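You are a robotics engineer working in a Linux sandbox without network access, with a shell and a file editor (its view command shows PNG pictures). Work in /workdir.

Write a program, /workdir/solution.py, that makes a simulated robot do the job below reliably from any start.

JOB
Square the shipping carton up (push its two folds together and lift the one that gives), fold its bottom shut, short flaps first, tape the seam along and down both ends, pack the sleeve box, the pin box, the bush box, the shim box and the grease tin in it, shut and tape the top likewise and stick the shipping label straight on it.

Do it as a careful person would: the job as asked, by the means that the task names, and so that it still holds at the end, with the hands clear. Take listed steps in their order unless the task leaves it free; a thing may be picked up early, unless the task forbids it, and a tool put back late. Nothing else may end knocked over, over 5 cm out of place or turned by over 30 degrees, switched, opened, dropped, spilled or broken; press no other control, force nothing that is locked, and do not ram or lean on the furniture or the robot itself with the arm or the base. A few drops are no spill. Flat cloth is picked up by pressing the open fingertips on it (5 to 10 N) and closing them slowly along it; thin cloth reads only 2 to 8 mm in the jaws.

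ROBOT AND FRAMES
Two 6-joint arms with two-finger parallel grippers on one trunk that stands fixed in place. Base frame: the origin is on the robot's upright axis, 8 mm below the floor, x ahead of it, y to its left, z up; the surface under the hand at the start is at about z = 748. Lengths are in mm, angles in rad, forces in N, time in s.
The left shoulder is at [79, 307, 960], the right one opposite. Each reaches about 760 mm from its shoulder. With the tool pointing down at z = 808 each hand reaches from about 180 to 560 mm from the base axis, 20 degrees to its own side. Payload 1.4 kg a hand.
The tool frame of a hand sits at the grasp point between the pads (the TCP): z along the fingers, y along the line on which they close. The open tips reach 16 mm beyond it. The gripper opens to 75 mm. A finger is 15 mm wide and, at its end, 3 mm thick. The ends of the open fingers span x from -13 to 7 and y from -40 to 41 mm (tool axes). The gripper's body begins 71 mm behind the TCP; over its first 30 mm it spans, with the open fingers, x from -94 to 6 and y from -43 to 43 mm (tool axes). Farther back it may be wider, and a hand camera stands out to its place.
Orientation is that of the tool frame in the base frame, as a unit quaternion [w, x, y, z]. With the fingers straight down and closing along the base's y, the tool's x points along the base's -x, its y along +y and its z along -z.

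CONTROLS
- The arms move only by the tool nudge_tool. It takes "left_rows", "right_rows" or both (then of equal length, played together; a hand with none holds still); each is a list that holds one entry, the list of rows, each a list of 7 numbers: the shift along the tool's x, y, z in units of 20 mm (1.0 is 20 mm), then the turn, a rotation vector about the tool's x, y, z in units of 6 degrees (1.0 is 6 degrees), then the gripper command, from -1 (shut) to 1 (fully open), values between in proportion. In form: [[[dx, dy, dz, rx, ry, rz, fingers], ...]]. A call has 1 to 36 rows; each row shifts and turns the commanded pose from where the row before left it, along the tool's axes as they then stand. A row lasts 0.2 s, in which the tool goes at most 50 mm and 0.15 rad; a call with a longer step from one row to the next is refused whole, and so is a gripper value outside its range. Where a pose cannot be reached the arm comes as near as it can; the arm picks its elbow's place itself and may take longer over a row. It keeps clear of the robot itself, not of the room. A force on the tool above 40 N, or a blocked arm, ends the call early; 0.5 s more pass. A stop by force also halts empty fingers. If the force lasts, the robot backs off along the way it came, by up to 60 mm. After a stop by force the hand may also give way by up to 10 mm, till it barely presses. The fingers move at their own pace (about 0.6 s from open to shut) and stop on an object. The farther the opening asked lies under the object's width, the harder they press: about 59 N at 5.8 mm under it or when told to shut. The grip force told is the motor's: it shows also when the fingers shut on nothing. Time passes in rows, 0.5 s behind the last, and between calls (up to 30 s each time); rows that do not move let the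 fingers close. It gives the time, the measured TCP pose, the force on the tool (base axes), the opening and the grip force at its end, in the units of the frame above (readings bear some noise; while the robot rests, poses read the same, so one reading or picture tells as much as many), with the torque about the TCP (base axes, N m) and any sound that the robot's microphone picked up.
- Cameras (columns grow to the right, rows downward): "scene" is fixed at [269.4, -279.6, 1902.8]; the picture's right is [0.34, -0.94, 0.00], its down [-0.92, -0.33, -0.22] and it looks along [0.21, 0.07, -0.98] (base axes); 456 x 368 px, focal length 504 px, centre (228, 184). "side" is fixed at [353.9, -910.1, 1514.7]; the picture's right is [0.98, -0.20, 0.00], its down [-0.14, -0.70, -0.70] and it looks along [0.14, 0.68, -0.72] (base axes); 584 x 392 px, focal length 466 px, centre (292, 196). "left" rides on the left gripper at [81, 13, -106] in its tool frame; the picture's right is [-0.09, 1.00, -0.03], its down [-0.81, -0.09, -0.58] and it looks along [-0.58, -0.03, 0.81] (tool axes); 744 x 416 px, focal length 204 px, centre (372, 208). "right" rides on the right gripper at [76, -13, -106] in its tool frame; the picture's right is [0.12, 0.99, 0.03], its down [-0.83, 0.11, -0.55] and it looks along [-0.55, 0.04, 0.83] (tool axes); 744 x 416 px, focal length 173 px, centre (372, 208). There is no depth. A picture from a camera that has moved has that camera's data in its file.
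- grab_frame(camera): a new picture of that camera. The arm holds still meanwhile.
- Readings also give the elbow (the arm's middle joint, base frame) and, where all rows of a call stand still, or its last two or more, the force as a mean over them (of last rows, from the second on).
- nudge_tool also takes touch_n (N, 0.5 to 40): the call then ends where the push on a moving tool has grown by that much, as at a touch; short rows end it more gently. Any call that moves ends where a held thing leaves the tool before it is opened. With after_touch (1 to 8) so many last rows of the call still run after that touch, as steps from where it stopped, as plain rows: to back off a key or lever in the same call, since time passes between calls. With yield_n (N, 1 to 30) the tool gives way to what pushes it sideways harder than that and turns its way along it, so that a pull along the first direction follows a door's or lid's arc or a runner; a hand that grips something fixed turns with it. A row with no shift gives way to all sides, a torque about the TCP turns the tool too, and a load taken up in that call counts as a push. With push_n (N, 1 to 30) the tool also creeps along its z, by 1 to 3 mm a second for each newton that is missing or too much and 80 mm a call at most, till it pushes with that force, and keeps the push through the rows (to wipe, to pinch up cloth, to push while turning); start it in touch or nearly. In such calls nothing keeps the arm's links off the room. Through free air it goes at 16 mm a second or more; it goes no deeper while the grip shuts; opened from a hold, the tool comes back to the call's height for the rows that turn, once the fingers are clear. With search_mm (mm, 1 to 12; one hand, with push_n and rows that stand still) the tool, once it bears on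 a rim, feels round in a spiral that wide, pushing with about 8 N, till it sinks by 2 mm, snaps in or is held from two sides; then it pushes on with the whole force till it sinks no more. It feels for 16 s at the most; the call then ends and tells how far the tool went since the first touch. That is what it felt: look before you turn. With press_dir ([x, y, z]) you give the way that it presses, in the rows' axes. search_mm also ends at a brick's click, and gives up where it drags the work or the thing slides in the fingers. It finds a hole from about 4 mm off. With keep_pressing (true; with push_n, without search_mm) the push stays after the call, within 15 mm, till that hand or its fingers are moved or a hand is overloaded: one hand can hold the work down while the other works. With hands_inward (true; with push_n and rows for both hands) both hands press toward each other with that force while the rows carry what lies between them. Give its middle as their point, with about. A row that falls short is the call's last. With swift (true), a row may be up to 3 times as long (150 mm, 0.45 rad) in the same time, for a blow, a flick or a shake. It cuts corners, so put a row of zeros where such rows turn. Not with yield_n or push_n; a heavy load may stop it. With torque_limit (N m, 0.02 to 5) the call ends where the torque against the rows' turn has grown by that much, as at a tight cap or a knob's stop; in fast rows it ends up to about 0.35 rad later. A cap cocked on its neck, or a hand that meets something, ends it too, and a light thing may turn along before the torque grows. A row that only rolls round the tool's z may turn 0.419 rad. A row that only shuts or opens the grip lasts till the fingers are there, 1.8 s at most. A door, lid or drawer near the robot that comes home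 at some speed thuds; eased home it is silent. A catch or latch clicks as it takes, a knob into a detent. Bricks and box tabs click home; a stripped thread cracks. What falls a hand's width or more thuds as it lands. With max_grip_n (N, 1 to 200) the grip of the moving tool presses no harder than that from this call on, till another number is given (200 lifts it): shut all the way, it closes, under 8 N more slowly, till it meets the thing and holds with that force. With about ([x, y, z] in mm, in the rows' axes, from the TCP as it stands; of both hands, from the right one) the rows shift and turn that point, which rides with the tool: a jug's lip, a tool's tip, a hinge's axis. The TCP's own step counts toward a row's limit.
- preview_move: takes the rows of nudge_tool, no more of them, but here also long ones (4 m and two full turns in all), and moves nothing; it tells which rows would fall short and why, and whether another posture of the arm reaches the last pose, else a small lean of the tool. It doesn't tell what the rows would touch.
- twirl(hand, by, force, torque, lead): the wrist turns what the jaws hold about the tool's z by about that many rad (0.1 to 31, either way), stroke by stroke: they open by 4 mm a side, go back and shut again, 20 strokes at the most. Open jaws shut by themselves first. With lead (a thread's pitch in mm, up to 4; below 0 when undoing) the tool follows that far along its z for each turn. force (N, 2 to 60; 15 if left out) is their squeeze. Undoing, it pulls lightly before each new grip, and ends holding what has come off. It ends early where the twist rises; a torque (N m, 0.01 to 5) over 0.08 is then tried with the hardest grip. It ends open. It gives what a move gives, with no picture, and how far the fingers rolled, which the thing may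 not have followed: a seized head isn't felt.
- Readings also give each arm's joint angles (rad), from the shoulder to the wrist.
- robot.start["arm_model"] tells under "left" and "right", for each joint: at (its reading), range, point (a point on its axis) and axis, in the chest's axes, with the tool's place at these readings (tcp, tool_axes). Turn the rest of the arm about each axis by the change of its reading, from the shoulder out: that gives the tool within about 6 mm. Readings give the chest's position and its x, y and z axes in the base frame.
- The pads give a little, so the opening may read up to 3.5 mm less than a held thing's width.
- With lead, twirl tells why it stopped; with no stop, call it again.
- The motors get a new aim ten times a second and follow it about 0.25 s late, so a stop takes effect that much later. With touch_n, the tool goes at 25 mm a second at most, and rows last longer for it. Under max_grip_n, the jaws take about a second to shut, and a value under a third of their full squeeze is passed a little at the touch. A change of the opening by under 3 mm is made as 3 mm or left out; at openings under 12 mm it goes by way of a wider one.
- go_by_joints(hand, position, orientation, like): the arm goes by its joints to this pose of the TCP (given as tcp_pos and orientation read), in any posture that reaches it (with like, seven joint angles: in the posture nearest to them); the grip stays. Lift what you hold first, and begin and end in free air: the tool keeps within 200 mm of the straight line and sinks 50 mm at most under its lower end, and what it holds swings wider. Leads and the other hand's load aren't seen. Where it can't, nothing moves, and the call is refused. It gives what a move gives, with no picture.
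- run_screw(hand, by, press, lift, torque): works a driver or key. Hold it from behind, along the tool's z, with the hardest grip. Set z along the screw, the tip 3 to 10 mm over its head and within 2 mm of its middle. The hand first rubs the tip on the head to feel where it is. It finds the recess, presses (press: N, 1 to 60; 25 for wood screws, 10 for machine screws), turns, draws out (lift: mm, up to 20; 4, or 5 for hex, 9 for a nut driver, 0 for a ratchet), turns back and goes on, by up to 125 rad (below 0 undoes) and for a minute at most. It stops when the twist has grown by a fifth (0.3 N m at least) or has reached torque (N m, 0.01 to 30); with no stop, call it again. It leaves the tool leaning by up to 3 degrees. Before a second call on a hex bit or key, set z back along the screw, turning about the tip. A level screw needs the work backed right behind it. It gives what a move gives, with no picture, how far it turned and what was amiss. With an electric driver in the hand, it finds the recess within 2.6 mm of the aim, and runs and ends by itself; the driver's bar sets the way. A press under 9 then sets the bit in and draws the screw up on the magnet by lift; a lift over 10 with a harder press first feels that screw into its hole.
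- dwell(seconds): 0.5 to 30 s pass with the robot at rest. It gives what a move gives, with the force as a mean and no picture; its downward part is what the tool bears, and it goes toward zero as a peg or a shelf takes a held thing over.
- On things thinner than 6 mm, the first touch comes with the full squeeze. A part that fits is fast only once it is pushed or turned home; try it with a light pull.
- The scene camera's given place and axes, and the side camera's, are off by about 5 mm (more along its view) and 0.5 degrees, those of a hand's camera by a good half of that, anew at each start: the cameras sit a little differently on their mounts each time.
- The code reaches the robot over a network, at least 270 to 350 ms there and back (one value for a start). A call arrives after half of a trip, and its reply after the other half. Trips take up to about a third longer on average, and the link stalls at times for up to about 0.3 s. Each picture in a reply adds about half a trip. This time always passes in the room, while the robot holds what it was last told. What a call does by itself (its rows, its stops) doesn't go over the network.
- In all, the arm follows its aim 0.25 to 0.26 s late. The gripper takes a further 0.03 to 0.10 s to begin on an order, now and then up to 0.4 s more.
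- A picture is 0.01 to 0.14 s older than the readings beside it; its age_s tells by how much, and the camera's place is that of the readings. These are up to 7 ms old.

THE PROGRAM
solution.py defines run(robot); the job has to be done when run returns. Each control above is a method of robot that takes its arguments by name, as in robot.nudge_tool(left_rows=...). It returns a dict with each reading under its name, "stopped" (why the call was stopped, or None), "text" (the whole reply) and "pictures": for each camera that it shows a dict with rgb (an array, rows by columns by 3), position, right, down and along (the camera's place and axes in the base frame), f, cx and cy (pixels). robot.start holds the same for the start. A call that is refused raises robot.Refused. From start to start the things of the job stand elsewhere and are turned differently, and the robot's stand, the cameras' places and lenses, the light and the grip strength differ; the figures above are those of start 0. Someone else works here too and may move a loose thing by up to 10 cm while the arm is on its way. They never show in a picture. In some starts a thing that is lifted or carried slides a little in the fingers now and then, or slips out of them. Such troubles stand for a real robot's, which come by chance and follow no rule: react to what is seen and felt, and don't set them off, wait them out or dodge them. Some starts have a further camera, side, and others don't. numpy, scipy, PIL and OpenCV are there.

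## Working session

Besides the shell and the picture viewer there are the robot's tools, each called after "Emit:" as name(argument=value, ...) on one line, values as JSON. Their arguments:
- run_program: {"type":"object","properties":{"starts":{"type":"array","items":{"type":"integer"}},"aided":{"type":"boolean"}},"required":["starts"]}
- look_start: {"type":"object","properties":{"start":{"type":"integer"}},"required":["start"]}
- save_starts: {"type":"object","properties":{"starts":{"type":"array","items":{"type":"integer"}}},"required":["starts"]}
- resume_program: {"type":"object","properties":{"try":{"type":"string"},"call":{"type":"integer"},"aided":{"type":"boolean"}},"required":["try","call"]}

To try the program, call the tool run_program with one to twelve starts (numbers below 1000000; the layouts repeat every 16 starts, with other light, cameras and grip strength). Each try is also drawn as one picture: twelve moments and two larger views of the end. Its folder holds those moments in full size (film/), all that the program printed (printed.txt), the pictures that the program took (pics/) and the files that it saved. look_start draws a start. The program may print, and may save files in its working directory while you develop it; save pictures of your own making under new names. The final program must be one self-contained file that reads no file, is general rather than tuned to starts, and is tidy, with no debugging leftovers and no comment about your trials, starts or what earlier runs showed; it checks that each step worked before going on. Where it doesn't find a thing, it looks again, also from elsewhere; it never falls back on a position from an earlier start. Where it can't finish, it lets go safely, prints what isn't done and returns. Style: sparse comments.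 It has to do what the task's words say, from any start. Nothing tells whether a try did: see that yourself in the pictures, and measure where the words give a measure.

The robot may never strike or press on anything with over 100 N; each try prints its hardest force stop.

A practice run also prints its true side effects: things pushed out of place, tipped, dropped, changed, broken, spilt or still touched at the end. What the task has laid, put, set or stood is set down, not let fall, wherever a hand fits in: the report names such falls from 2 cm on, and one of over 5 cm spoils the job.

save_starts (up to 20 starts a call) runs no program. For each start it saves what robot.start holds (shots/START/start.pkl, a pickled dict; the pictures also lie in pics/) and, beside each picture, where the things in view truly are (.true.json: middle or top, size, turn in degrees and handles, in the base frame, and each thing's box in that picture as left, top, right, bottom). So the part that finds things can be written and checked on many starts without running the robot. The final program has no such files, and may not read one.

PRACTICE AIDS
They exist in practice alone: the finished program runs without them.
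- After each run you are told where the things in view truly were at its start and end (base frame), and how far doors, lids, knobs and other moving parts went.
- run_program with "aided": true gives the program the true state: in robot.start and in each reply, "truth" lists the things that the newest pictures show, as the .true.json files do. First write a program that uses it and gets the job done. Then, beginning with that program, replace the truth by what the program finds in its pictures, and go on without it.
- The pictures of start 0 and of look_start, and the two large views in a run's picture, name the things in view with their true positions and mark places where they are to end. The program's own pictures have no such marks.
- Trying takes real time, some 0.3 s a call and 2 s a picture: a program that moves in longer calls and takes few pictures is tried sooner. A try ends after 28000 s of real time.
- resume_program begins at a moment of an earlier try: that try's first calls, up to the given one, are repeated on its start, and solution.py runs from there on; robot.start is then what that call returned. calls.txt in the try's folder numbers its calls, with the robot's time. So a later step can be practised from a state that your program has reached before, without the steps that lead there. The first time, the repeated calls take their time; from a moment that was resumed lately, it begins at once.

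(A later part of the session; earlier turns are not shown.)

```bash
cd /workdir && cat src/vision.py src/dbg.py exp/common.py exp/all.py; ./lg 85 29 | cut -c1-220 | tail -90
```

```text
SLACK = [0.3] * 3 + [0.001] * 3, [0.8] * 3 + [0.004] * 3
CORNERS = np.array([[i, j, k] for i in (0, 1) for j in (0, 1) for k in (0, 1)], float)
BROWN, TABLE, ROOM, PALE, DARK, YELLOW, ORANGE, RED, BLUE = (1 << k for k in range(9))


def block(origin, a, b, c):
    return origin + CORNERS @ np.array([a, b, c])


def camera_pose(picture):
    U, _, V = np.linalg.svd(np.array([picture["right"], picture["down"], picture["along"]]).T)
    return vec(*picture["position"]), U @ V


def cluster(values, centre, radii=(0.18, 0.12, 0.08, 0.06)):
    for radius in radii:
        near = values[np.abs(values - centre) < radius]
        if len(near) > 100:
            centre = complex(np.median(near.real), np.median(near.imag))
    return centre


class Rig:
    """Estimates of the joints' offsets, the seats and tints of the cameras, and the table's height."""

    PART = {"left": slice(0, 17), "right": slice(17, 34), "scene": slice(34, 40)}

    def __init__(self, start):
        self.mount, self.tints = {}, dict.fromkeys(self.PART, (0.01 - 0.06j, 0.2 - 0.34j, -0.24 - 0.23j))
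        for side in SIGN:
            p, R = forward(side, np.delete(start[side + "_joint angles"], 2))
            eye, axes = camera_pose(start["pictures"][side])
            self.mount[side] = R.T @ (eye - p), R.T @ axes
        arm = [0.02, 0.03, 0.04, 0.06, 0.03, 0.035, 3, 3, 4, 0.005, 0.005, 0.005, 4, 3, 3, 0.005, 0.006]
        trunk = np.zeros((5, 41))
        trunk[:, 12:17] = trunk[:, 29:34] = np.diag([12, 5, 5, 0.01, 0.025])
        self.state = np.r_[np.zeros(40), 740.0]
        self.weight = np.linalg.inv(np.diag(vec(*arm, *arm, 5, 5, 10, 0.009, 0.009, 0.009, 8) ** 2) + trunk.T @ trunk)

    @property
    def table(self):
        return self.state[-1]

    def tool(self, side, q, state=None, weight=None):
        """Where the tool truly is at these joint readings."""
        x = (self.state if state is None else state)[self.PART[side]]
        p, R = forward(side, q + x[:6] + GEAR_GIVE * (gravity(side, q) if weight is None else weight))
        lean, foot = turn([x[15], x[16], 0]), vec(60, 0, 900)
        return foot + x[12:15] + lean @ (p - foot), lean @ R

    def forearm(self, side, q):
        x = self.state[self.PART[side]]
        lean, foot = turn([x[15], x[16], 0]), vec(60, 0, 900)
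        return placed(arm_balls(side, q + x[:6])[7:-1], foot + x[12:15] - lean @ foot, lean)

    def posture(self, side, p, R, exact=True):
        """The joint readings at which the tool truly has this pose."""
        x = self.state[self.PART[side]]
        lean, foot = turn([x[15], x[16], 0]), vec(60, 0, 900)
        q = inverse(side, foot + lean.T @ (p - foot - x[12:15]), lean.T @ R) - x[:6]
        return q - GEAR_GIVE * gravity(side, q) if exact else q

    def learn_tints(self, views):
        tint, light = np.array([v.tint for v in views]), np.array([v.light for v in views])
        white, card, table = self.tints[views[0].name]
        self.tints[views[0].name] = (cluster(tint[light > np.percentile(light, 96)], white),
                                     cluster(tint[(light > 40) & (tint.real > 0.08)], card),
                                     cluster(tint[(light > 50) & (tint.real < -0.1) & (tint.imag < -0.08)], table))

    def eye(self, view, state):
        x = state[self.PART[view.name]]
        if view.name == "scene":
            return view.given[0] + x[:3], turn(x[3:]) @ view.given[1]
        p, R = self.tool(view.name, view.joints, state, view.weight)
        seat, axes = self.mount[view.name]
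        return p + R @ (seat + x[6:9]), R @ turn(x[9:12]) @ axes


class View:
    def __init__(self, rig, name, picture):
        self.rig, self.name = rig, name
        self.given = camera_pose(picture)
        self.f, self.centre = picture["f"], vec(picture["cx"] - 0.5, picture["cy"] - 0.5)
        self.rgb = cv2.GaussianBlur(np.asarray(picture["rgb"], np.float32), (0, 0), 0.7)
        red, green, blue = np.moveaxis(np.log(self.rgb + 6), 2, 0)
        self.tint, self.light = red - green + 1j * (blue - green), self.rgb.mean(2)
        if name in SIGN:
            seat, axes = rig.mount[name]
            R = self.given[1] @ axes.T
            self.joints = inverse(name, self.given[0] - R @ seat, R)
            self.weight = gravity(name, self.joints)
        self.p, self.R = rig.eye(self, rig.state)

    def colours(self):
        """The colours that each pixel may have, as bits."""
        white, card, table = self.rig.tints[self.name]
        step, tint = abs(card - white), self.tint - white
        hue, strength, lit = np.angle(tint, deg=True), np.abs(tint) / step, self.light > 22
        green = (np.abs(self.tint - table) < 0.36 * step) & lit
        usual = np.median(self.light[green] if green.mean() > 0.02 else self.light)
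        tests = [(np.abs(self.tint - card) < 0.5 * step) & lit, green, (tint.real < -0.33 * step) & lit | green,
                 (strength < 0.42) & (self.light > usual), (strength < 0.8) & (self.light < 0.75 * usual) & ~green,
                 (np.abs(hue + 84) < 19) & (strength > 1.55), (np.abs(hue + 44) < 25) & (strength > 1.7),
                 (np.abs(hue - 4) < 27) & (strength > 1.2), (np.abs(hue - 135) < 27) & (strength > 1)]
        return sum(test.astype(np.uint16) << k for k, test in enumerate(tests))

    def colours_at(self, pixels):
        index = np.clip(np.rint(pixels), 0, np.array(self.light.shape[::-1]) - 1).astype(int)
        return self.colours[index[..., 1], index[..., 0]] * self.shows(pixels, 0)

    def project(self, points):
        d = (points - self.p) @ self.R
        return d[..., :2] / np.maximum(d[..., 2:], 5) * self.f + self.centre

    def ray(self, pixels):
        d = (pixels - self.centre) / self.f
        return d @ self.R.T[:2] + self.R[:, 2]

    def on_level(self, pixels, z):
        d = self.ray(pixels)
        return self.p + d * (z - self.p[2]) / np.minimum(d[..., 2:], -1e-3)

    def shows(self, pixels, border=2):
        return ((pixels >= border) & (pixels < np.array(self.rgb.shape[1::-1]) - 1 - border)).all(-1)

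    def sample(self, pixels):
        pixels = pixels.astype(np.float32)
        return cv2.remap(self.rgb, pixels[..., 0], pixels[..., 1], cv2.INTER_LINEAR, borderMode=cv2.BORDER_CONSTANT)


def level_grid(centre, reach, cell):
    steps = np.arange(-(reach // cell), reach // cell + 1) * cell
    return centre + steps[None, :, None] * EX + steps[:, None, None] * EY


def evidence(views, points, inside, outside, doubt=1):
    """From 1 where the views show these points in one kind of colour, to -1 for the other."""
    colours = np.array([view.colours_at(view.project(points)) for view in views])
    pro = (colours & inside > 0).sum(0)
    contra = doubt * ((colours & outside > 0) & (colours & inside == 0)).sum(0)
    return ((pro - contra) / (pro + contra + 0.3)).astype(np.float32)


def match(field, grid, bodies, yaws, allowed=True):
    """The score, place and yaw at which the bodies' footprint stands out best from a field on a level grid."""
    cell = grid[0, 1, 0] - grid[0, 0, 0]
    half = int(max(np.linalg.norm(body[:, :2], axis=1).max() for body in bodies) / cell) + 5
    results = []
    for yaw in yaws:
        inner = np.zeros((2 * half + 1,) * 2, np.uint8)
        for body in bodies:
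            cv2.fillConvexPoly(inner, cv2.convexHull(np.rint((body @ turn(yaw * EZ).T)[:, :2] / cell + half).astype(np.int32)), 1)
        ring = cv2.dilate(inner, np.ones((7, 7), np.uint8)) - inner
        scores = cv2.filter2D(field, -1, (2 * inner / inner.sum() - ring / ring.sum()) / 3, borderType=cv2.BORDER_CONSTANT)
        best = np.unravel_index(np.where(allowed, scores, -1).argmax(), scores.shape)
        results.append((scores[best], *grid[best][:2], yaw))
    return max(results)


def outline(view, bodies, spacing=5):
    """Points on the common outline of convex bodies: two corners, the share between them and the normal."""
    found, hulls, first = [], [], 0
    for body in bodies:
        pixels = view.project(body)
        depth = (body - view.p) @ view.R[:, 2]
        a = cv2.convexHull(pixels.astype(np.float32), returnPoints=False)[:, 0]
        b = np.roll(a, -1)
        length = np.linalg.norm(pixels[b] - pixels[a], axis=1) + 1e-9
        normals = (pixels[b] - pixels[a])[:, ::-1] * (1, -1) / length[:, None]
        hulls.append((normals, (normals * pixels[a]).sum(1)))
        for i, j, count, normal in zip(a, b, np.minimum(length / spacing + 0.5, 40).astype(int), normals):
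            if min(depth[i], depth[j]) > 5:
                found += [(first + i, first + j, (k + 0.5) / count, *normal) for k in range(count)]
        first += len(body)
    found = np.array(found).reshape(-1, 5)
    pixels = view.project(between(np.vstack(bodies), found)) + 0.05 * found[:, 3:]
    keep = view.shows(pixels, 3)
    for normals, distances in hulls:
        keep &= (pixels @ normals.T - distances).max(1) > 0
    return found[keep]


def between(corners, marks):
    a, b = corners[..., marks[:, 0].astype(int), :], corners[..., marks[:, 1].astype(int), :]
    return a + marks[:, 2:3] * (b - a)


def find_edges(view, pixels, normals, reach, rim):
    """How far along each normal the nearest fitting edge lies, and whether there is one."""
    steps = np.arange(-math.ceil(reach) - 3, math.ceil(reach) + 3.1, 0.5)
    lines = pixels[:, None] + steps[:, None] * normals[:, None]
    colours, kinds = view.sample(lines), view.colours_at(lines)
    inner, outer = colours[:, :-12], colours[:, 12:]
    slope = ((colours[:, 4:-8] - colours[:, 8:-4]) * (inner - outer)).sum(2)
    slope /= np.linalg.norm(inner - outer, axis=2) + 1
    peak = (kinds[:, 1:-13] & rim[0] > 0) & (kinds[:, 13:-1] & rim[1] > 0) & (kinds[:, 13:-1] & rim[0] == 0)
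    peak &= (slope[:, 1:-1] >= slope[:, :-2]) & (slope[:, 1:-1] > slope[:, 2:])
    best = (peak * slope[:, 1:-1] / (1 + (steps[7:-7] / reach) ** 2)).argmax(1)
    rows = np.arange(len(pixels))
    before, top, after = (slope[rows, best + k] for k in range(3))
    return steps[best + 7] + 0.25 * (before - after) / np.minimum(before - 2 * top + after, -1e-3), peak[rows, best]


def fit(views, shape, guess, spread, rim, reaches, learn=False):
    """Fits the parameters of a shape, and with learn the rig's, to its outline; gives them and the share seen."""
    rig, guess = views[0].rig, np.asarray(guess, float)
    size, fixed = len(guess), len(rig.state)
    start = np.r_[rig.state, guess, np.zeros(6 * len(views))]
    prior = np.diag(np.r_[np.full(fixed, 1e-3), spread, np.ravel([SLACK[view.name in SIGN] for view in views])] ** -2.0)
    if learn:
        prior[:fixed, :fixed] = rig.weight
    x, own = start.copy(), slice(fixed, fixed + size)
    for reach in reaches:
        table = x[fixed - 1] * EZ
        bodies = [body + table for body in shape(x[own])]
        corners = np.vstack(bodies)
        motion = np.array([0 * corners + EZ] + [(np.vstack(shape(x[own] + d)) + table - corners) / 1e-4
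                                                for d in 1e-4 * np.eye(size)])
        systems, seen, expected = [], 0, 1
        for k, view in enumerate(views):
            free = fixed + size + 6 * k + np.arange(6)
            part = np.arange(fixed)[rig.PART[view.name] if learn else slice(0)]
            p, R = rig.eye(view, x)
            nudged = [rig.eye(view, x[:fixed] + 1e-5 * (np.arange(fixed) == i)) for i in part]
            twists = np.reshape([np.r_[p2 - p, (R2 @ R.T)[(2, 0, 1), (1, 2, 0)]] for p2, R2 in nudged], (-1, 6)) / 1e-5
            view.p, view.R = p + x[free[:3]], turn(x[free[3:]]) @ R
            marks = outline(view, bodies)
            if not len(marks):
                continue
            pixels = view.project(between(corners, marks))
            sides = view.colours_at(pixels + vec(-3, 3)[:, None, None] * marks[:, 3:])
            expected += 0.2 * len(marks) + 0.8 * (sides & (rim[0] | rim[1]) > 0).all(0).sum()
            miss, found = find_edges(view, pixels, marks[:, 3:], reach, rim)
            marks, miss = marks[found], miss[found]
            seen += np.sum(np.abs(miss) < 1.2)
            arm = between(corners, marks) - view.p
            d = arm @ view.R
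            pull = np.c_[marks[:, 3:], -(marks[:, 3:] * d[:, :2]).sum(1) / d[:, 2]] * view.f / d[:, 2:] @ view.R.T
            by_eye = -np.c_[pull, np.cross(arm, pull)]
            J = np.c_[by_eye @ twists.T, (between(motion, marks) * pull).sum(2).T, by_eye]
            systems.append((np.r_[part, fixed - 1:fixed + size, free], J, miss))
        step = np.zeros(len(x))
        for scale in (reach, reach / 2, reach / 4, reach / 5):
            H, g = prior.copy(), prior @ (start - x)
            for index, J, miss in systems:
                weight = 1 / (1 + ((miss - J @ step[index]) / scale) ** 2) / max(0.7, reach / 5) ** 2
                H[np.ix_(index, index)] += J.T * weight @ J
                g[index] += J.T @ (weight * miss)
            step = np.linalg.solve(H, g)
        x += step
    if learn:
        rig.state, rig.weight = x[:fixed], np.linalg.inv(np.linalg.inv(H)[:fixed, :fixed])
    for view in views:
        view.p, view.R = rig.eye(view, rig.state)
    return x[own], seen / expected
import pickle, os, time, base64, zlib, traceback
np.set_printoptions(precision=1, suppress=True, linewidth=200)
_print = print
_log = open("log.txt", "w")
def print(*args, **kw):
    _print(*args, **kw, file=_log, flush=True)
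note = print
class Spy:
    def __init__(s, robot):
        s.r, s.start, s.Refused, s.n, s.truth, s.pics, s.tag = robot, robot.start, robot.Refused, 0, {}, 0, ""
        s.note(robot.start); s.sounds = []
    def note(s, reply):
        s.fresh = {t["name"]: t for t in reply.get("truth", [])}
        s.truth.update(s.fresh)
    def __getattr__(s, name):
        def call(**kw):
            s.n += 1
            reply = getattr(s.r, name)(**kw)
            s.note(reply)
            if reply.get("stopped"): print("STOP", s.n, reply["stopped"][:110])
            if "out of reach" in reply.get("text", "") and name == "nudge_tool": print("SHORT", s.n, reply["text"].split("arm can:")[1].split("\n")[0][:110])
            s.sounds += [w for l in reply.get("text", "").split("\n") if l.startswith("heard") for w in l[7:].split(", ")]
            if name != "grab_frame":
                open("text.txt", "a").write(f"{s.n} " + " | ".join(l for l in reply.get("text", "").split("\n") if not l.startswith(("left_", "right_", "chest"))) + " LAG " + str([np.round(1000 * (a.command - np.delete(reply[k + "_joint angles"], 2))).astype(int).tolist() for k, a in J.arms.items() if k + "_joint angles" in reply]) + "\n")
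                pickle.dump((s.n, {k: (np.delete(reply[k + "_joint angles"], 2), a.wanted, a.push, reply[k + "_finger_gap"]) for k, a in J.arms.items() if k + "_joint angles" in reply}, s.fresh), open("trace.pkl", "ab"))
            if name == "grab_frame":
                os.makedirs("d", exist_ok=True)
                pickle.dump(dict(pictures={kw["camera"]: reply["pictures"][kw["camera"]]}, truth=list(s.fresh.values()), rig=vars(J.rig)), open(f"d/{s.n:04d}_{kw['camera']}{s.tag}.pkl", "wb"))
            return reply
        return call
def snap(*cams, tag=""):
    S.tag = tag and "_" + tag
    for c in cams: S.grab_frame(camera=c)
    S.tag = ""
def _pack(o, memo):
    if isinstance(o, Spy): return ("__spy__",)
    if type(o).__name__ in globals() and type(o) is globals()[type(o).__name__] and hasattr(o, "__dict__"):
        if id(o) not in memo:
            memo[id(o)] = d = {"__cls__": type(o).__name__}
            d.update({k: _pack(v, memo) for k, v in vars(o).items()})
        return memo[id(o)]
    if isinstance(o, dict): return {k: _pack(v, memo) for k, v in o.items() if k not in ("pictures", "truth")}
    if isinstance(o, (list, tuple)): return type(o)(_pack(v, memo) for v in o)
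    return o
def _unpack(o, memo):
    if isinstance(o, tuple) and len(o) == 1 and isinstance(o[0], str) and o[0] == "__spy__": return S
    if isinstance(o, dict) and "__cls__" in o:
        if id(o) not in memo:
            memo[id(o)] = x = object.__new__(globals()[o["__cls__"]])
            vars(x).update({k: _unpack(v, memo) for k, v in o.items() if k != "__cls__"})
        return memo[id(o)]
    if isinstance(o, dict): return {k: _unpack(v, memo) for k, v in o.items()}
    if isinstance(o, (list, tuple)): return type(o)(_unpack(v, memo) for v in o)
    return o
def mark(name):
    pickle.dump((S.n, S.truth, _pack(J, {})), open(f"mark_{name}.pkl", "wb"))
    print(f"== {name} call {S.n} t {J.last['time_s']:.0f}", "".join("." if w == "rip" else f"({w})" for w in S.sounds)); S.sounds = []
RESUME = None
def run(robot):
    global S, J
    S = Spy(robot)
    names = list(STEPS)
    if RESUME:
        S.n, old, d = pickle.loads(zlib.decompress(base64.b64decode(RESUME[1])))
        S.truth = {**old, **S.truth}
        d["__cls__"] = "Job"
        J = _unpack(d, {})
        names = names[names.index(RESUME[0]) + 1:] if RESUME[0] in names else names
    else:
        J = Job(S)
    try:
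        for name in names:
            getattr(J, name.rstrip('2'))(); mark(name)
    except Exception as e:
        print("FAIL", name, [f"{f.name}:{f.lineno}" for f in traceback.extract_tb(e.__traceback__)][1:], repr(e)); mark("fail")
def down(heading, tilt=0.0, roll=0.0, lean=0.0):
    return turn(heading * DEG * EZ) @ turn(lean * DEG * EX) @ turn((180 - tilt) * DEG * EY) @ turn(roll * DEG * EZ)
def brief(arm, tag=""):
    print(tag, arm.side[0], np.round(arm.p), "off", arm.p - arm.aim[0], "F", arm.force)
def ang(*names):
    th = {"".join(w[0] if w != "back" else "k" for w in n.split()[2:]): t for n, t in S.fresh.items() if "shipping carton" in n}
    if "kw" in th: th["w"] = {"now": 180 - th["kw"]["now"]}
    for n in ("lw", "rw"):
        if n in th: th["w"] = th[n]
    return " ".join(f"{n}={th[n]['now']:.1f}" if n in th else f"{n}=?" for n in names) + " in " + str([int(v) for v in th["i"]["top"]] + [int(th["i"]["yaw"])] if "i" in th else "") + (f" tilt {th['']['tilt']}" if "" in th else "")
def flatframe():
    t = S.truth["shipping carton inside"]
    u = turn(t["yaw"] * DEG * EZ) @ EX; v = np.cross(EZ, u)
    return vec(*t["top"]) + 42 * v - 78.7 * EZ, u, v
def explain(steps, value):
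    if value >= 0.6: return ""
    J.clutter = J.fixtures()
    out = []
    for k, step in enumerate(steps):
        if not isinstance(step, tuple): out.append((step, f"{k} value")); continue
        room, poses = Room(step[0], J.clutter), step[1]
        whole = []; cmd = []
        for side, arm in J.arms.items():
            if side in poses:
                p, R, opening = poses[side][:3]
                q = J.rig.posture(side, p, R, exact=False)
                own = np.vstack([hand_balls(opening), arm.carried]); ft = np.linalg.norm(np.cross(own[:, :3] - arm.edge[0], arm.edge[1]), axis=1)
                h, links = placed(own, p, R), arm_balls(side, q)
                d = np.where(ft > 14, room.distances(h) / np.clip(0.12 * ft, 1, 15), 9)
                t = f"{k}{side[0]} "
                if len(poses[side]) > 3 and J.right.load: q2 = q + arm.strain(q, R, poses[side][3]); cmd.append(np.vstack([placed(own, *forward(side, q2)), arm_balls(side, q2) + LINK_ROOM]))
                if len(poses[side]) > 3: out.append((margin(q + arm.strain(q, R, poses[side][3])) / .15, t + "strain"))
                out += [(margin(q) / .3, t + "J%d" % (1 + np.minimum(q - LIMITS[:, 0] - (0, 0, .455, 0, 0, 0), LIMITS[:, 1] - q).argmin())), (d.min(), t + f"ball{own[d.argmin(), :3].round().astype(int).tolist()}@{h[d.argmin(), :3].round().astype(int).tolist()}"), (room.distance(J.rig.forearm(side, q)) / 20, t + "link"), (self_distance(h, links) / 20, t + "stand")]
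                whole.append(np.vstack([h, links + LINK_ROOM]))
        if len(whole) > 1: out.append((ball_distance(*whole) / 20, f"{k} arms"))
        if len(cmd) > 1: out.append(((ball_distance(*cmd) - 8) / 20, f"{k} cmd"))
    return " | ".join(f"{v:.2f} {t}" for v, t in sorted(out)[:3])
def inhand(arm):
    t = S.fresh.get({"tape gun": "red tape gun"}.get(arm.load.name, arm.load.name))
    if not t: return "?"
    R = arm.R @ arm.hold[1].T; p = arm.p - R @ arm.hold[0]
    return f"{(vec(*t['centre']) - p) @ R} tilt {t.get('tilt')}"
class Common(Packer):
    def peek(self, arm, target, distance=200, tag=""):
        qs = self.outlooks(arm, target, distance, self.obstacles())
        self.travel(arm, *self.rig.tool(arm.side, qs[cdist([arm.wanted], qs).argmin()])); snap(arm.side, tag=tag)
class Job(Common):
    pass
STEPS = "prepare lay_out square stand_up shut_bottom turn_for_tape seal park turn_over pack shut_top turn_for_tape2 seal2 return_gun stick_label finish".split()
  took -0.5 [ 0.1  2.9 -4. ] [16.3 -2.8 10.9] tilt 0
  above [-1.3 15.6 15.5] tilt 0
  put [-1.  -0.1 -0.8]
== lay_out call 84 t 187 
site [139.9  36.1   0. ] 0.51
slide the carton [15. 10.  0.] 1.0 
dragged [-14.6  -3.9  -3.9]
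dragged [ 0.5  0.5 -4.2]
dragged [ 0.9  0.  -4.1]
watch [ 438.5 -326.2  740.4] [-7.5 -5. ] 2.0 2.0 [ 0.  0.  0. -0.] [0.99, 0.96] w=2.0 in [407, -251, 810, -84]
square the carton [-17.4  30.3 -20.1 -35.1  38.8 -14.9 -20. ] 0.48 0.48 1l ball[-4, 34, -81]@[286, -220, 835] | 0.52 1 arms | 0.54 0l stand
pin0 [-2.1  1.7  1.1]
pin1 [0.7 2.4 1.5]
pin [ 0.  -1.  -5.2] w=2.0 in [411, -250, 810, -85]
scoop1 [-1.5  0.6 -1.3] w=2.0 in [411, -245, 810, -85]
scoop2 [ 0.3  0.7 -2.2] w=2.0 in [410, -241, 810, -86]
w=2.0 in [410, -241, 810, -86] [ 0.3 -0.6 -4.5]
watch [ 441.1 -318.9  740.9] [  9.8 -67.2] -1.7 2.3 [ 0.  0. -0. -0.] [0.28, 0.14, 0.97, 0.97, 0.42] w=2.0 in [410, -241, 810, -86] tilt 0
square the carton [ -8.   31.3 -19.  -26.9  37.8 -17.7 -13. ] 0.62 
pin0 [-4.3 -0.1  0.9]
pin1 [1.2 2.6 1. ]
pin [ 0.6  0.4 -4.1] w=2.0 in [415, -238, 810, -88] tilt 0
scoop1 [-2.1  0.8 -1.2] w=2.0 in [416, -236, 810, -88] tilt 0
scoop2 [-0.1 -1.3 -1.6] w=2.0 in [415, -232, 810, -88] tilt 0
w=2.0 in [415, -232, 810, -88] tilt 0 [ 0.9 -0.4 -3.9]
watch [ 443.1 -311.9  741. ] [  7.  -67.8] -2.5 2.4 [-0.  0. -0. -0.] [0.28, 0.17, 0.98, 0.19, 0.26] w=2.0 in [415, -232, 810, -88] tilt 0
square the carton [ 10.   32.1 -22.8 -33.   38.4 -11.4 -13.1] 0.73 
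pin0 [0.2 0.9 1.9]
pin1 [2.  1.4 1.2]
pin [ 1.9 -2.1 -4.9] w=2.0 in [420, -230, 810, -90] tilt 0
scoop1 [-4.4  1.5 -0.7] w=2.0 in [420, -224, 810, -90] tilt 0
scoop2 [-0.2 -0.6 -0.8] w=2.0 in [420, -221, 810, -90] tilt 0
w=2.0 in [420, -221, 810, -90] tilt 0 [ 2.4 -2.4 -4.6]
watch [ 454.3 -269.9  798.5] [ 13.  -32.9] -2.1 54.0 [-0.  0. -0.  0.] [0.26, 0.01, 0.18, 0.23, 0.36] w=2.0 in [420, -221, 810, -90] tilt 0
watch [ 446.4 -300.3  740.3] [  5.  -63.3] -1.8 1.9 [ 0.  0. -0. -0.] [0.36, 0.03, 0.22, 0.95, 0.95] w=2.0 in [420, -221, 810, -90] tilt 0
square the carton [-20.   33.3 -10.9 -32.5  35.9  -4.9  -3.1] 0.91 
pin0 [-0.5  1.   0.7]
pin1 [-0.3  2.2  0.8]
pin [ 0.1 -0.9 -4.3] w=2.0 in [425, -218, 810, -92] tilt 0
scoop1 [-4.1  0.2 -1.7] w=2.0 in [425, -213, 810, -92] tilt 0
scoop2 [ 0.4 -0.6 -2. ] w=2.0 in [426, -209, 810, -93] tilt 0
w=2.0 in [426, -209, 810, -93] tilt 0 [ 0.1 -0.9 -4.3]
watch [ 447.1 -289.9  741. ] [ -0.  -64.6] -2.8 2.4 [ 0.  0. -0. -0.] [0.29, 0.09, 0.23, 0.24, 0.93] w=2.0 in [426, -209, 810, -93] tilt 0
square the carton [-14.9  32.7  -8.4 -30.2  42.   -5.   -1.6] 0.84 
pin0 [0.7 2.7 4.4]
pin1 [2.1 4.5 3.8]
pin [ 3.4  1.8 -1.6] w=2.0 in [429, -211, 810, -93] tilt 0
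scoop1 [ 3.5  0.4 -1.4] w=2.0 in [429, -211, 810, -93] tilt 0
scoop2 [13.4  2.9 -6.6] w=20.6 in [430, -210, 810, -92] tilt 0
w=135.0 in [423, -218, 815, -96] tilt 9 [ 5.3  7.5 -0.4]
watch [ 459.  -229.   812.8] [  7.6 -13.8] -3.1 88.3 [ 0. -0. -0. -0.] [0.65, 0.17, 0.13, 0.03, 0.09] w=88.5 in [434, -217, 810, -96] tilt 0
== square call 224 t 554 
stand the carton up [-20.   -8.9] 0.91 
w=85.3 in [484, -216, 872, -98] tilt 25 [-1.2  2.1 -1.9] 2.6
w=85.2 in [319, -187, 940, -85] tilt 51 [0.7 1.  3.5] 2.6
w=83.5 in [426, -153, 898, -89] tilt 90 [-2.3  0.8 -0.3] 15.6
watch [ 411.  -166.   858.6] [-9. 19.] -5.1 83.6 [-1. -2.  1.  1.] [0.67, 0.04, 0.11] w=83.5 in [426, -153, 897, -89] tilt 90
== stand_up call 240 t 602 
fold the flaps [ 0.   9.2 23.6 85.8  1.2 21.5 95.1] 0.59 0.59 1r ball[-4, 12, -44]@[402, -263, 912] | 0.59 1l ball[-4, 12, -44]@[409, -68, 913] | 0.66 2r J4
  12 [14.2 17.2] [3.6 3.3] lbf=14.4 rbf=14.0 fbf=-2.1 kbf=-2.0 in [411, -137, 897, -78] tilt 90
  28 [26.3 30.8] [3.8 3.1] lbf=13.2 rbf=11.4 fbf=-6.9 kbf=-5.7 in [428, -109, 897, -64] tilt 90
  43 [32.5 37.2] [4.7 3.6] lbf=14.2 rbf=13.5 fbf=-8.7 kbf=-8.2 in [432, -105, 897, -62] tilt 90
  52 [34.6 42.5] [6.3 4.4] lbf=15.3 rbf=15.4 fbf=-9.9 kbf=-10.0 in [434, -103, 897, -61] tilt 90
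  55 [42.7 45.9] [7.4 5.3] lbf=15.9 rbf=15.0 fbf=-11.6 kbf=-10.8 in [435, -100, 897, -59] tilt 90
  64 [81.5 59.2] [5.8 5.7] lbf=13.5 rbf=8.1 fbf=-12.5 kbf=-6.9 in [434, -96, 898, -54] tilt 90
  82 [96.1 70.4] [4.5 6.7] lbf=16.6 rbf=9.9 fbf=-16.4 kbf=-9.0 in [436, -95, 898, -53] tilt 90
  96 [105.6  88.3] [3.7 7.4] lbf=20.2 rbf=9.8 fbf=-23.9 kbf=-9.0 in [437, -94, 898, -53] tilt 90
  116 [111.5 103. ] [4.1 7.6] lbf=19.2 rbf=11.4 fbf=-26.8 kbf=-10.7 in [437, -94, 898, -53] tilt 90
  134 [124.9 115.3] [5.  7.6] lbf=20.9 rbf=11.1 fbf=-27.7 kbf=-10.4 in [437, -94, 898, -53] tilt 90
  150 [178.6 129. ] [2.4 7.6] lbf=12.8 rbf=10.8 fbf=-27.5 kbf=-9.8 in [436, -98, 900, -53] tilt 89
  150 [176.7 129.8] [1.5 7.6] lbf=12.8 rbf=10.8 fbf=-27.5 kbf=-9.8 in [436, -98, 900, -54] tilt 89
  150 [174.3 129.8] [1.5 7.6] lbf=13.0 rbf=10.8 fbf=-27.5 kbf=-9.9 in [435, -98, 900, -53] tilt 89
fold the flaps [ 20.6  25.5  63.3 116.6  -7.6  65.   39.2] 0.74 
  12 [46.5 14.8] [2.1 4.9] lbf=8.5 rbf=3.4 fbf=-14.5 kbf=-1.1 in [352, -237, 897, -174] tilt 90
  29 [49.  25.1] [2.1 5.3] lbf=8.5 rbf=3.4 fbf=-14.5 kbf=-0.9 in [350, -236, 897, -171] tilt 90
  42 [49.9 30.2] [2.1 6.3] lbf=8.5 rbf=3.4 fbf=-14.5 kbf=-0.9 in [343, -234, 897, -170] tilt 90
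  49 [50.2 34. ] [2.1 7.7] lbf=7.9 rbf=3.4 fbf=-15.0 kbf=-1.6 in [341, -235, 897, -169] tilt 90
  54 [48.9 34.2] [2.6 9.5] lbf=7.1 rbf=3.4 fbf=-15.7 kbf=-1.3 in [341, -236, 897, -168] tilt 90
  55 [49.2 36.8] [ 3.1 10.4] lbf=5.9 rbf=3.4 fbf=-16.3 kbf=-0.6 in [342, -238, 898, -168] tilt 90
  58 [48.4 38.2] [ 4.  10.4] lbf=5.0 rbf=3.4 fbf=-17.0 kbf=-0.2 in [343, -239, 898, -167] tilt 90
  60 [50.4 39.1] [ 4.8 10.4] lbf=3.4 rbf=3.4 fbf=-18.1 kbf=0.0 in [344, -241, 897, -166] tilt 90
  61 [51.6 40. ] [ 5.7 10.4] lbf=3.2 rbf=3.4 fbf=-18.3 kbf=0.0 in [344, -241, 897, -166] tilt 90
  62 [52.4 40.6] [ 6.6 10.4] lbf=3.0 rbf=3.4 fbf=-18.5 kbf=0.0 in [344, -241, 897, -166] tilt 90
  63 [53.1 41.1] [ 7.5 10.4] lbf=2.7 rbf=3.4 fbf=-19.5 kbf=0.0 in [344, -241, 897, -166] tilt 90
  64 [55.4 41.9] [ 8.2 10.4] lbf=1.6 rbf=3.4 fbf=-20.9 kbf=0.1 in [345, -242, 897, -165] tilt 90
  65 [58.3 42.1] [ 8.7 10.4] lbf=1.5 rbf=3.4 fbf=-21.9 kbf=0.1 in [345, -243, 897, -165] tilt 90
watch [ 333.  -221.2  858.6] [-78.  -55.2] -6.4 84.6 [42. 88. 14. 98.] [0.1, 0.35] w=70.0 in [343, -239, 897, -165] tilt 90
watch [ 335.  -199.6  858.6] [-76.  -33.6] 24.5 82.2 [57. 63. 62. 88.] [0.18, 0.18] w=70.0 in [343, -239, 897, -165] tilt 90
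FAIL shut_bottom ['shut_bottom:1746', 'watch:1221'] Failure('the carton is not to be made out')
== fail call 295 t 736 
```

```bash
cd /workdir && for d in runs/08[0-5]*; do echo $d; awk '/square the carton/{p=1} /== stand_up/{if(p){getline; getline; getline; getline; print; exit}} p' $d/log.txt | grep -v '^  ' | grep -v 'pin0\|pin1\|scoop' | tail -11 | cut -c1-150; done
```

```text
runs/080_start22
w=87.4 in [540, -165, 875, -81] tilt 162 [-0.1 -2.6  6.4] [-1.   4.7  3.1]
w=87.4 in [544, -164, 831, -81] tilt 178 [-0.3 -2.7  2.5] [-1.2  3.8  2.2]
track [ 491.1 -178.4  828.2] [ 2.  -3.  -0.4] [86.4 90.  90.  90.  90.   0.6 -0.  -1.3 -1. ] 0.68
== lay_over call 254 t 624
stand the carton up [ -2.2 -21.6] 1.0 
w=87.4 in [571, -160, 821, -81] tilt 153 [ 0.3 -0.1 -1.4] 2.6
w=87.4 in [455, -174, 831, -83] tilt 128 [0.1 1.9 2. ] 2.6
w=87.4 in [473, -169, 756, -81] tilt 90 [0.5 0.7 5.2] 15.4
track [ 458.2 -176.4  798. ] [-6.8  3.6  1.6] [87.5 95.6 90.  90.  90.  -0.9  0.7  0.8 -0.2] 0.54
w=87.4 kbf=? ftf=-0.0 in [470, -169, 756, -81] tilt 90
down [-3.6 -1.1 -6.4]
runs/081_start24
w=88.9 in [493, -90, 822, -103] tilt 0
track [ 542.8 -102.2  822.5] [4.7 2.  1.7] [88.9 -0.  -0.   0.   0.   0.  -0.  -0.  -0. ] 0.54
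w=88.9 in [493, -90, 822, -103] tilt 0
== square call 107 t 230
stand the carton up [0. 0.] 1.0 
w=87.7 in [547, -99, 879, -104] tilt 23 [ 0.9  0.8 -4.6] 2.5
w=87.5 in [334, -149, 947, -89] tilt 51 [ 0.5 -0.8  0.1] 2.5
w=88.0 in [442, -146, 910, -88] tilt 90 [-1.6 -0.5 -5. ] 15.5
track [ 450.7 -150.   868.3] [-6.  -1.6 -0.2] [88.1  0.1  0.4  1.3 -0.5  1.6 -0.3 -0.4  0.9] 0.55
w=88.0 kbf=1.0 ftf=1.4 in [442, -146, 910, -88] tilt 90
42 [42.3 42.5] [3.8 3.6] lbf=40.6 rbf=40.2 fbf=-0.0 kbf=1.0 in [443, -147, 910, -89] tilt 90
runs/081_start29
square the carton [-20.   30.  -10.  -32.9  38.5  -2.9  -3.6] 0.24 0.24 0l stand | 0.24 1l stand | 0.24 2l stand
w=2.0 in [398, -209, 810, -87] tilt 0
w=2.0 in [398, -209, 810, -87] tilt 0
w=2.0 in [398, -209, 810, -87] tilt 0
track [ 424.7 -213.4  813. ] [ 6.   9.2 -1.4] [91.5  0.   0.  -0.  -0.  -0.   0.   0.   0. ] 0.11
Traceback (most recent call last):
<run_path>.Failure: the carton is not where it should be

runs/082_start24
runs/083_start29
square the carton [-20.   30.  -10.  -32.9  38.5  -2.9  -3.6] 0.24 0.24 0l stand | 0.24 1l stand | 0.24 2l stand
pin [ 2.3  1.7 -0.3] w=2.0 in [394, -222, 810, -86] tilt 0
w=132.8 in [392, -225, 812, -87]
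w=94.0 in [401, -224, 810, -87]
w=85.0 in [401, -224, 810, -87]
track [ 428.2 -233.7  812.8] [  9.5 -11.1  -1.8] [84.9  0.   0.  -0.  -0.  -0.   0.   0.   0. ] 0.34
w=84.9 in [401, -224, 810, -87]
== square call 136 t 310
runs/084_start24
square the carton [  2.6  37.5  -3.5 -28.   44.1  -5.    0. ] 0.91 
pin [ 1.5  5.9 -3.8] w=2.0 in [491, -94, 822, -105] tilt 0
w=135.0 in [497, -91, 822, -103] tilt 0 [-0.2 10.5 -3.7]
watch [ 546.7 -102.6  822.5] [8.5 1.4] 1.8 89.1 [-0. -0.  0.  0.] [0.72, 0.69, 0.09, 0.1, 0.68] w=89.0 in [496, -90, 822, -103] tilt 0
== square call 116 t 236 
stand the carton up [0. 0.] 1.0 
w=88.3 in [546, -99, 881, -104] tilt 24 [-0.1 -0.6 -4.7] 2.5
w=88.3 in [332, -149, 950, -89] tilt 51 [ 0.6 -1.   0.2] 2.5
w=87.5 in [440, -144, 910, -88] tilt 90 [-3.  -1.  -4.7] 15.5
watch [ 448.8 -148.1  868.3] [-8.   0.1] 0.6 87.6 [-0.  0.  1. -0.] [0.78, 0.75, 0.17] w=87.5 in [440, -144, 910, -88] tilt 90
runs/084_start29
runs/085_start29
watch [ 447.1 -289.9  741. ] [ -0.  -64.6] -2.8 2.4 [ 0.  0. -0. -0.] [0.29, 0.09, 0.23, 0.24, 0.93] w=2.0 in [426, -209, 810, -93] tilt 0
square the carton [-14.9  32.7  -8.4 -30.2  42.   -5.   -1.6] 0.84 
pin [ 3.4  1.8 -1.6] w=2.0 in [429, -211, 810, -93] tilt 0
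w=135.0 in [423, -218, 815, -96] tilt 9 [ 5.3  7.5 -0.4]
watch [ 459.  -229.   812.8] [  7.6 -13.8] -3.1 88.3 [ 0. -0. -0. -0.] [0.65, 0.17, 0.13, 0.03, 0.09] w=88.5 in [434, -217, 810, -96] tilt 0
== square call 224 t 554 
stand the carton up [-20.   -8.9] 0.91 
w=85.3 in [484, -216, 872, -98] tilt 25 [-1.2  2.1 -1.9] 2.6
w=85.2 in [319, -187, 940, -85] tilt 51 [0.7 1.  3.5] 2.6
w=83.5 in [426, -153, 898, -89] tilt 90 [-2.3  0.8 -0.3] 15.6
watch [ 411.  -166.   858.6] [-9. 19.] -5.1 83.6 [-1. -2.  1.  1.] [0.67, 0.04, 0.11] w=83.5 in [426, -153, 897, -89] tilt 90
runs/085_start40
square the carton [  2.2  37.8  -3.2 -28.   44.4  -5.    0. ] 0.91 
pin [ 0.4  4.8 -3.4] w=2.0 in [490, -95, 822, -105] tilt 0
w=135.0 in [494, -92, 822, -104] tilt 0 [-0.3  6.6 -3.7]
watch [ 543.8 -102.2  822.2] [4.9 0.9] 1.1 89.1 [ 0. -0. -0. -0.] [0.76, 0.74, 0.03, 0.04, 0.08] w=89.3 in [494, -92, 822, -104] tilt 0
== square call 115 t 248 
stand the carton up [0. 0.] 1.0 
w=87.9 in [544, -101, 882, -105] tilt 24 [-1.3  1.2 -1.6] 2.5
w=87.9 in [335, -150, 950, -90] tilt 51 [ 0.8 -0.7  3.4] 2.5
w=87.1 in [442, -147, 910, -87] tilt 90 [-3.7 -0.8 -1.6] 15.6
watch [ 450.5 -151.4  868. ] [-6.9 -3.8] 1.4 87.0 [-1. -0.  1.  2.] [0.76, 0.73, 0.26] w=87.1 in [442, -148, 910, -87] tilt 90
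```

```bash
cd /workdir && cat dry.py | head -120; cat dryall; OMP_NUM_THREADS=1 timeout 500 ./dry.py 8 -v --from=pack --to=pack | cut -c1-200 | tail -30
```

```text
#!/usr/bin/env python3
"""dry.py L[/M]... : ideal rehearsal of the whole job on layout L (things) with table pose of layout M; -v verbose"""
exec(open('/workdir/tools/db.py').read())
import traceback
V='-v' in sys.argv
fit=lambda views,shape,guess,*a,**k:(np.array(guess,float),.8)
ang=inhand=lambda *a:''
snap=lambda *a,**k:0;evidence=lambda *a:np.ones(1)
Thing.seek=Carton.seek=lambda *a:.6
class FakeView:
    def __init__(s,rig): s.rig=rig
class P(Packer):
    def survey(s): pass
    def view(s,c): return FakeView(s.rig)
    def take(s,arm,thing,hold):
        arm.floor=thing.width;super().take(arm,thing,hold)
    def put(s,arm,*a):
        super().put(arm,*a);arm.floor=0
exec(open('/workdir/tools/stubs.py').read())
def read(s,reply,old=Arm.read):
    old(s,reply);s.gap=max(s.gap,getattr(s,'floor',0))
Arm.read=read
def check(arm,*a,step=Arm.step):
    o=step(arm,*a);m=margin(arm.wanted)
    if m<0 and step_name not in flagged: flagged.add(step_name);out.append(f'REACH:{step_name}:{arm.side[0]}:'+traceback.extract_stack()[-5].name+np.array2string(arm.wanted,precision=2))
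    return o
Arm.step=check
def note(*a):
    if len(a)==4 and isinstance(a[2],float) and isinstance(a[3],str) and ' ' in a[0]:
        if V: print(*a,flush=True)
        w=a[0].split()
        if w[0]=='move' and w[2]!='carton': out.append(w[2][:2].upper()+('' if a[2]>.5 else '%d'%(10*a[2])))
        elif w[0]!='take' or a[2]<.5: out.append(w[0][:3]+('' if a[2]>.7 else '%d'%(10*a[2])))
    elif a and isinstance(a[0],str) and a[0] in('site','cannot'): out.append(f'{a[0]}{a[1]}{a[2]}')
    elif a and isinstance(a[0],str) and a[0]=='travel again': out.append('AGAIN')
import cProfile,pstats;PR=cProfile.Profile()
if '-p' in sys.argv: PR.enable()
for L in [a for a in sys.argv[1:] if a[0]!='-']:
    J=scene(int(L.split(':')[1])%16 if ':' in L else int(L.split('/')[0]),P);out=[];flagged=set();t0=time.time()
    if '/' in L:
        p,R,_=DB[int(L.split('/')[1])]['things']['table'];p=vec(*p[:2],J.bench.p[2]);D=R@J.bench.R.T;o=J.bench.p
        for t in J.standing: t.p,t.R=p+D@(t.p-o),D@t.R
    names=open('/workdir/exp/all.py').read().split('"')[-2].split();opt=dict(a[2:].split('=',1) for a in sys.argv if a[:2]=='--');key='/tmp/dry/'+L.replace('/','_')+'_'
    os.makedirs('/tmp/dry',exist_ok=True);J.robot.start={};J.robot.r.pop('pictures');J.last=J.robot.r
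    if ':' in L:
        r,st,mk=L.split(':');bot=J.robot;vars(J).update(vars(state(f'{r}:{st}',mk)[2]));J.robot=bot;J.last=bot.r
        for a in J.arms.values(): a.floor=a.load.width if a.load else 0
        names=names[names.index(opt.pop('from')):] if 'from' in opt else names[names.index(mk)+1:]
        if 'do' in opt: exec(opt['do'])
    if 'from' in opt: J=pickle.load(open(key+opt['from'],'rb'));names=names[names.index(opt['from']):]
    if 'to' in opt: names=names[:names.index(opt['to'])+1]
    try:
        for step_name in names:
            pickle.dump(J,open(key+step_name,'wb'));getattr(J,step_name.rstrip('2'))()
    except Failure as e: out.append(f'FAIL {step_name}: {e}')
    except Exception as e: out.append(f'CRASH {step_name}: {e!r} line {traceback.extract_tb(e.__traceback__)[-1][1:3]}')
    tile([plot(J,L,.4)],1,key+'end.png',gamma=1)
    print(L,*out,f"{J.robot.n}c {J.robot.r['time_s']:.0f}s cpu{time.time()-t0:.0f}",flush=True)
if '-p' in sys.argv: pstats.Stats(PR).sort_stats('cumtime').print_stats('<string>',24)
#!/bin/bash
export OMP_NUM_THREADS=1
printf '%s\n' ${@:-$(seq 0 15)} | xargs -P2 -n1 /workdir/dry.py 2>&1 | sort -n
pack the sleeve box [22.   1.  -0.  -0.   2.6] 0.36 0.36 6r ball[-85, -34, -81]@[456, -62, 886] | 0.36 6r link | 0.37 5r ball[-82, -40, -62]@[461, -57, 907]
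move the sleeve box [   6.9 -171.2    0.    -0.5 -283.7   35.4  -29.2] 0.77 
take the sleeve box [0.] 1.0 
pack the pin box [15.1 -0.9 -1.  -0.4  7.7] 0.23 0.23 6r link | 0.24 6r ball[-85, -34, -81]@[437, -257, 880] | 0.33 5r ball[-85, -34, -81]@[437, -256, 920]
move the pin box [-19.2 -87.4   0.  -44.5 -44.3 -19.6  -1.6] 0.83 
take the pin box [0.] 0.94 
pack the grease tin [24.  -0.9 -0.4 -9.1  9.1] -0.46 -0.46 6r ball[70, 0, -127]@[416, -43, 898] | 0.60 5r ball[88, -14, -120]@[397, -26, 924] | 0.63 2r J4
8 pac3 SL pac2 PI pac-4 FAIL pack: there is no room to pack the grease tin 224c 610s cpu13
```

```bash
cd /workdir && for d in runs/08[0-5]*; do echo $d; grep '^flat\|^pin\|^scoop' $d/log.txt | cut -c1-100 | head -7; done; nproc; cat runs/085_start40/printed.txt | tail -5; ls runs/085_start40
```

```text
runs/080_start22
flat [499.6 -95.1 -79.3] 0.88 748.0
pin box [494.1 178.6  63.7] 0.62 0.54 0.993
runs/081_start24
flat [ 538.1 -104.2 -105.4] 0.83 743.8
pin box [462.1 152.1  93.2] 0.55 0.57 0.978
runs/081_start29
flat [ 301.3 -282.1  -86.5] 0.66 734.4
pin box [257.8 -12.7  53.3] 0.52 0.52 0.953
runs/082_start24
runs/083_start29
pin0 [2.9 3.5 4.9]
pin [ 2.3  1.7 -0.3] w=2.0 in [394, -222, 810, -86] tilt 0
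scoop0 [14.9  0.1 -0.3] w=2.0 in [394, -222, 810, -86]
scoop1 [ 1.7 -0.7 -1.2] w=2.0 in [394, -222, 810, -86]
scoop2 [13.1  3.2 -8.3] w=19.6 in [396, -220, 810, -85]
runs/084_start24
flat [ 538.2 -104.  -105.4] 0.92 743.8
pin0 [0.4 3.  3. ]
pin1 [ 1.5  5.4 -0.9]
pin [ 1.5  5.9 -3.8] w=2.0 in [491, -94, 822, -105] tilt 0
scoop1 [ 3.9  4.  -2.1] w=2.0 in [491, -94, 822, -105] tilt 0
scoop2 [ 14.5   5.7 -12. ] w=17.8 in [494, -93, 822, -104] tilt 0
runs/084_start29
flat [ 301.5 -280.5  -86.5] 0.88 734.9
runs/085_start29
flat [ 301.5 -282.5  -86.5] 0.89 734.1
pin0 [-2.1  1.7  1.1]
pin1 [0.7 2.4 1.5]
pin [ 0.  -1.  -5.2] w=2.0 in [411, -250, 810, -85]
scoop1 [-1.5  0.6 -1.3] w=2.0 in [411, -245, 810, -85]
scoop2 [ 0.3  0.7 -2.2] w=2.0 in [410, -241, 810, -86]
pin0 [-4.3 -0.1  0.9]
runs/085_start40
flat [ 538.9 -103.  -105.2] 0.9 743.5
pin0 [-0.4  2.9  1.7]
pin1 [ 1.3  5.3 -0.2]
pin [ 0.4  4.8 -3.4] w=2.0 in [490, -95, 822, -105] tilt 0
scoop1 [2.5 3.6 0.3] w=2.0 in [490, -95, 822, -105] tilt 0
scoop2 [13.1  4.3 -7.4] w=19.6 in [492, -94, 822, -105] tilt 0
2
calls.txt
d
film
film.png
log.txt
mark_fail.pkl
mark_lay_out.pkl
mark_park.pkl
mark_prepare.pkl
mark_seal.pkl
mark_shut_bottom.pkl
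mark_square.pkl
mark_stand_up.pkl
mark_turn_for_tape.pkl
mark_turn_over.pkl
pics
printed.txt
solution.py
text.txt
trace.pkl
```

```bash
cd /workdir && ls runs/080_start22/d | tail -32 | tr '\n' ' '; ./mont.py 080 'label|packed' 3 0.6; grep -h "heard" runs/084_start24/log.txt runs/085_start40/log.txt | sed 's/in \[.*\] *\(tilt [0-9]*\)\? *\[/[/' | cut -c1-120
```

```text
0398_left.pkl 0406_right.pkl 0408_left.pkl 0411_left.pkl 0421_right.pkl 0423_left.pkl 0426_left.pkl 0439_right.pkl 0445_right_held.pkl 0453_right_packed.pkl 0455_left.pkl 0471_right.pkl 0482_right_held.pkl 0492_right_packed.pkl 0494_left.pkl 0511_right.pkl 0519_right.pkl 0521_left.pkl 0524_right.pkl 0538_right_held.pkl 0546_right_packed.pkl 0595_right.pkl 0597_left.pkl 0611_right.pkl 0613_left.pkl 0616_right.pkl 0671_right.pkl 0688_right.pkl 0690_left.pkl 0695_left_label.pkl 0699_left_label.pkl 0705_left_label.pkl /workdir/runs/080_start22 8
  (-126, -10) [-112.5  -13.9   -4.5]  ['heard: rip']
  top [-78.7   7.7   0.1]  ['heard: rip']
  (-45, 12) [-60.7   7.3   2.1]  ['heard: rip']
  (0, 12) [ 2.3  6.6 -0.4]  ['heard: rip, rip']
  (50, 12) [53.2  7.6 -2.3]  ['heard: rip, rip, rip']
  (88, 12) [86.1  7.1 -1.9]  ['heard: rip, rip']
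  105 [103.6   7.6  -1.6]  ['heard: rip']
  (126, -12) [125.1 -12.7   0.7]  ['heard: rip']
  (126, -32) [125.4 -29.4   1.5]  ['heard: rip']
  (126, -57) [124.7 -55.6   0.8]  ['heard: rip']
  cut [242.4 -56.4  -2.3]  ['heard: snap']
  (-126, -10) [-118.   -12.4   -2. ]  ['heard: rip, rip']
  top [-76.3  12.2  -0.4]  ['heard: rip']
  (-45, 12) [-54.4  11.6  -2.3]  ['heard: rip']
  (0, 12) [-2.9 12.1 -0.6]  ['heard: rip, rip, rip']
  (50, 12) [52.5 10.8 -2.5]  ['heard: rip, rip, rip']
  (88, 12) [86.9 10.3 -2. ]  ['heard: rip, rip']
  105 [101.9  10.5  -1.8]  ['heard: rip']
  (126, -12) [121.9  -8.2  -2.4]  ['heard: rip']
  (126, -32) [122.2 -28.5  -1.7]  ['heard: rip']
  (126, -57) [122.  -56.2   0.1]  ['heard: rip']
  cut [243.8 -56.3   2.2]  ['heard: snap']
```

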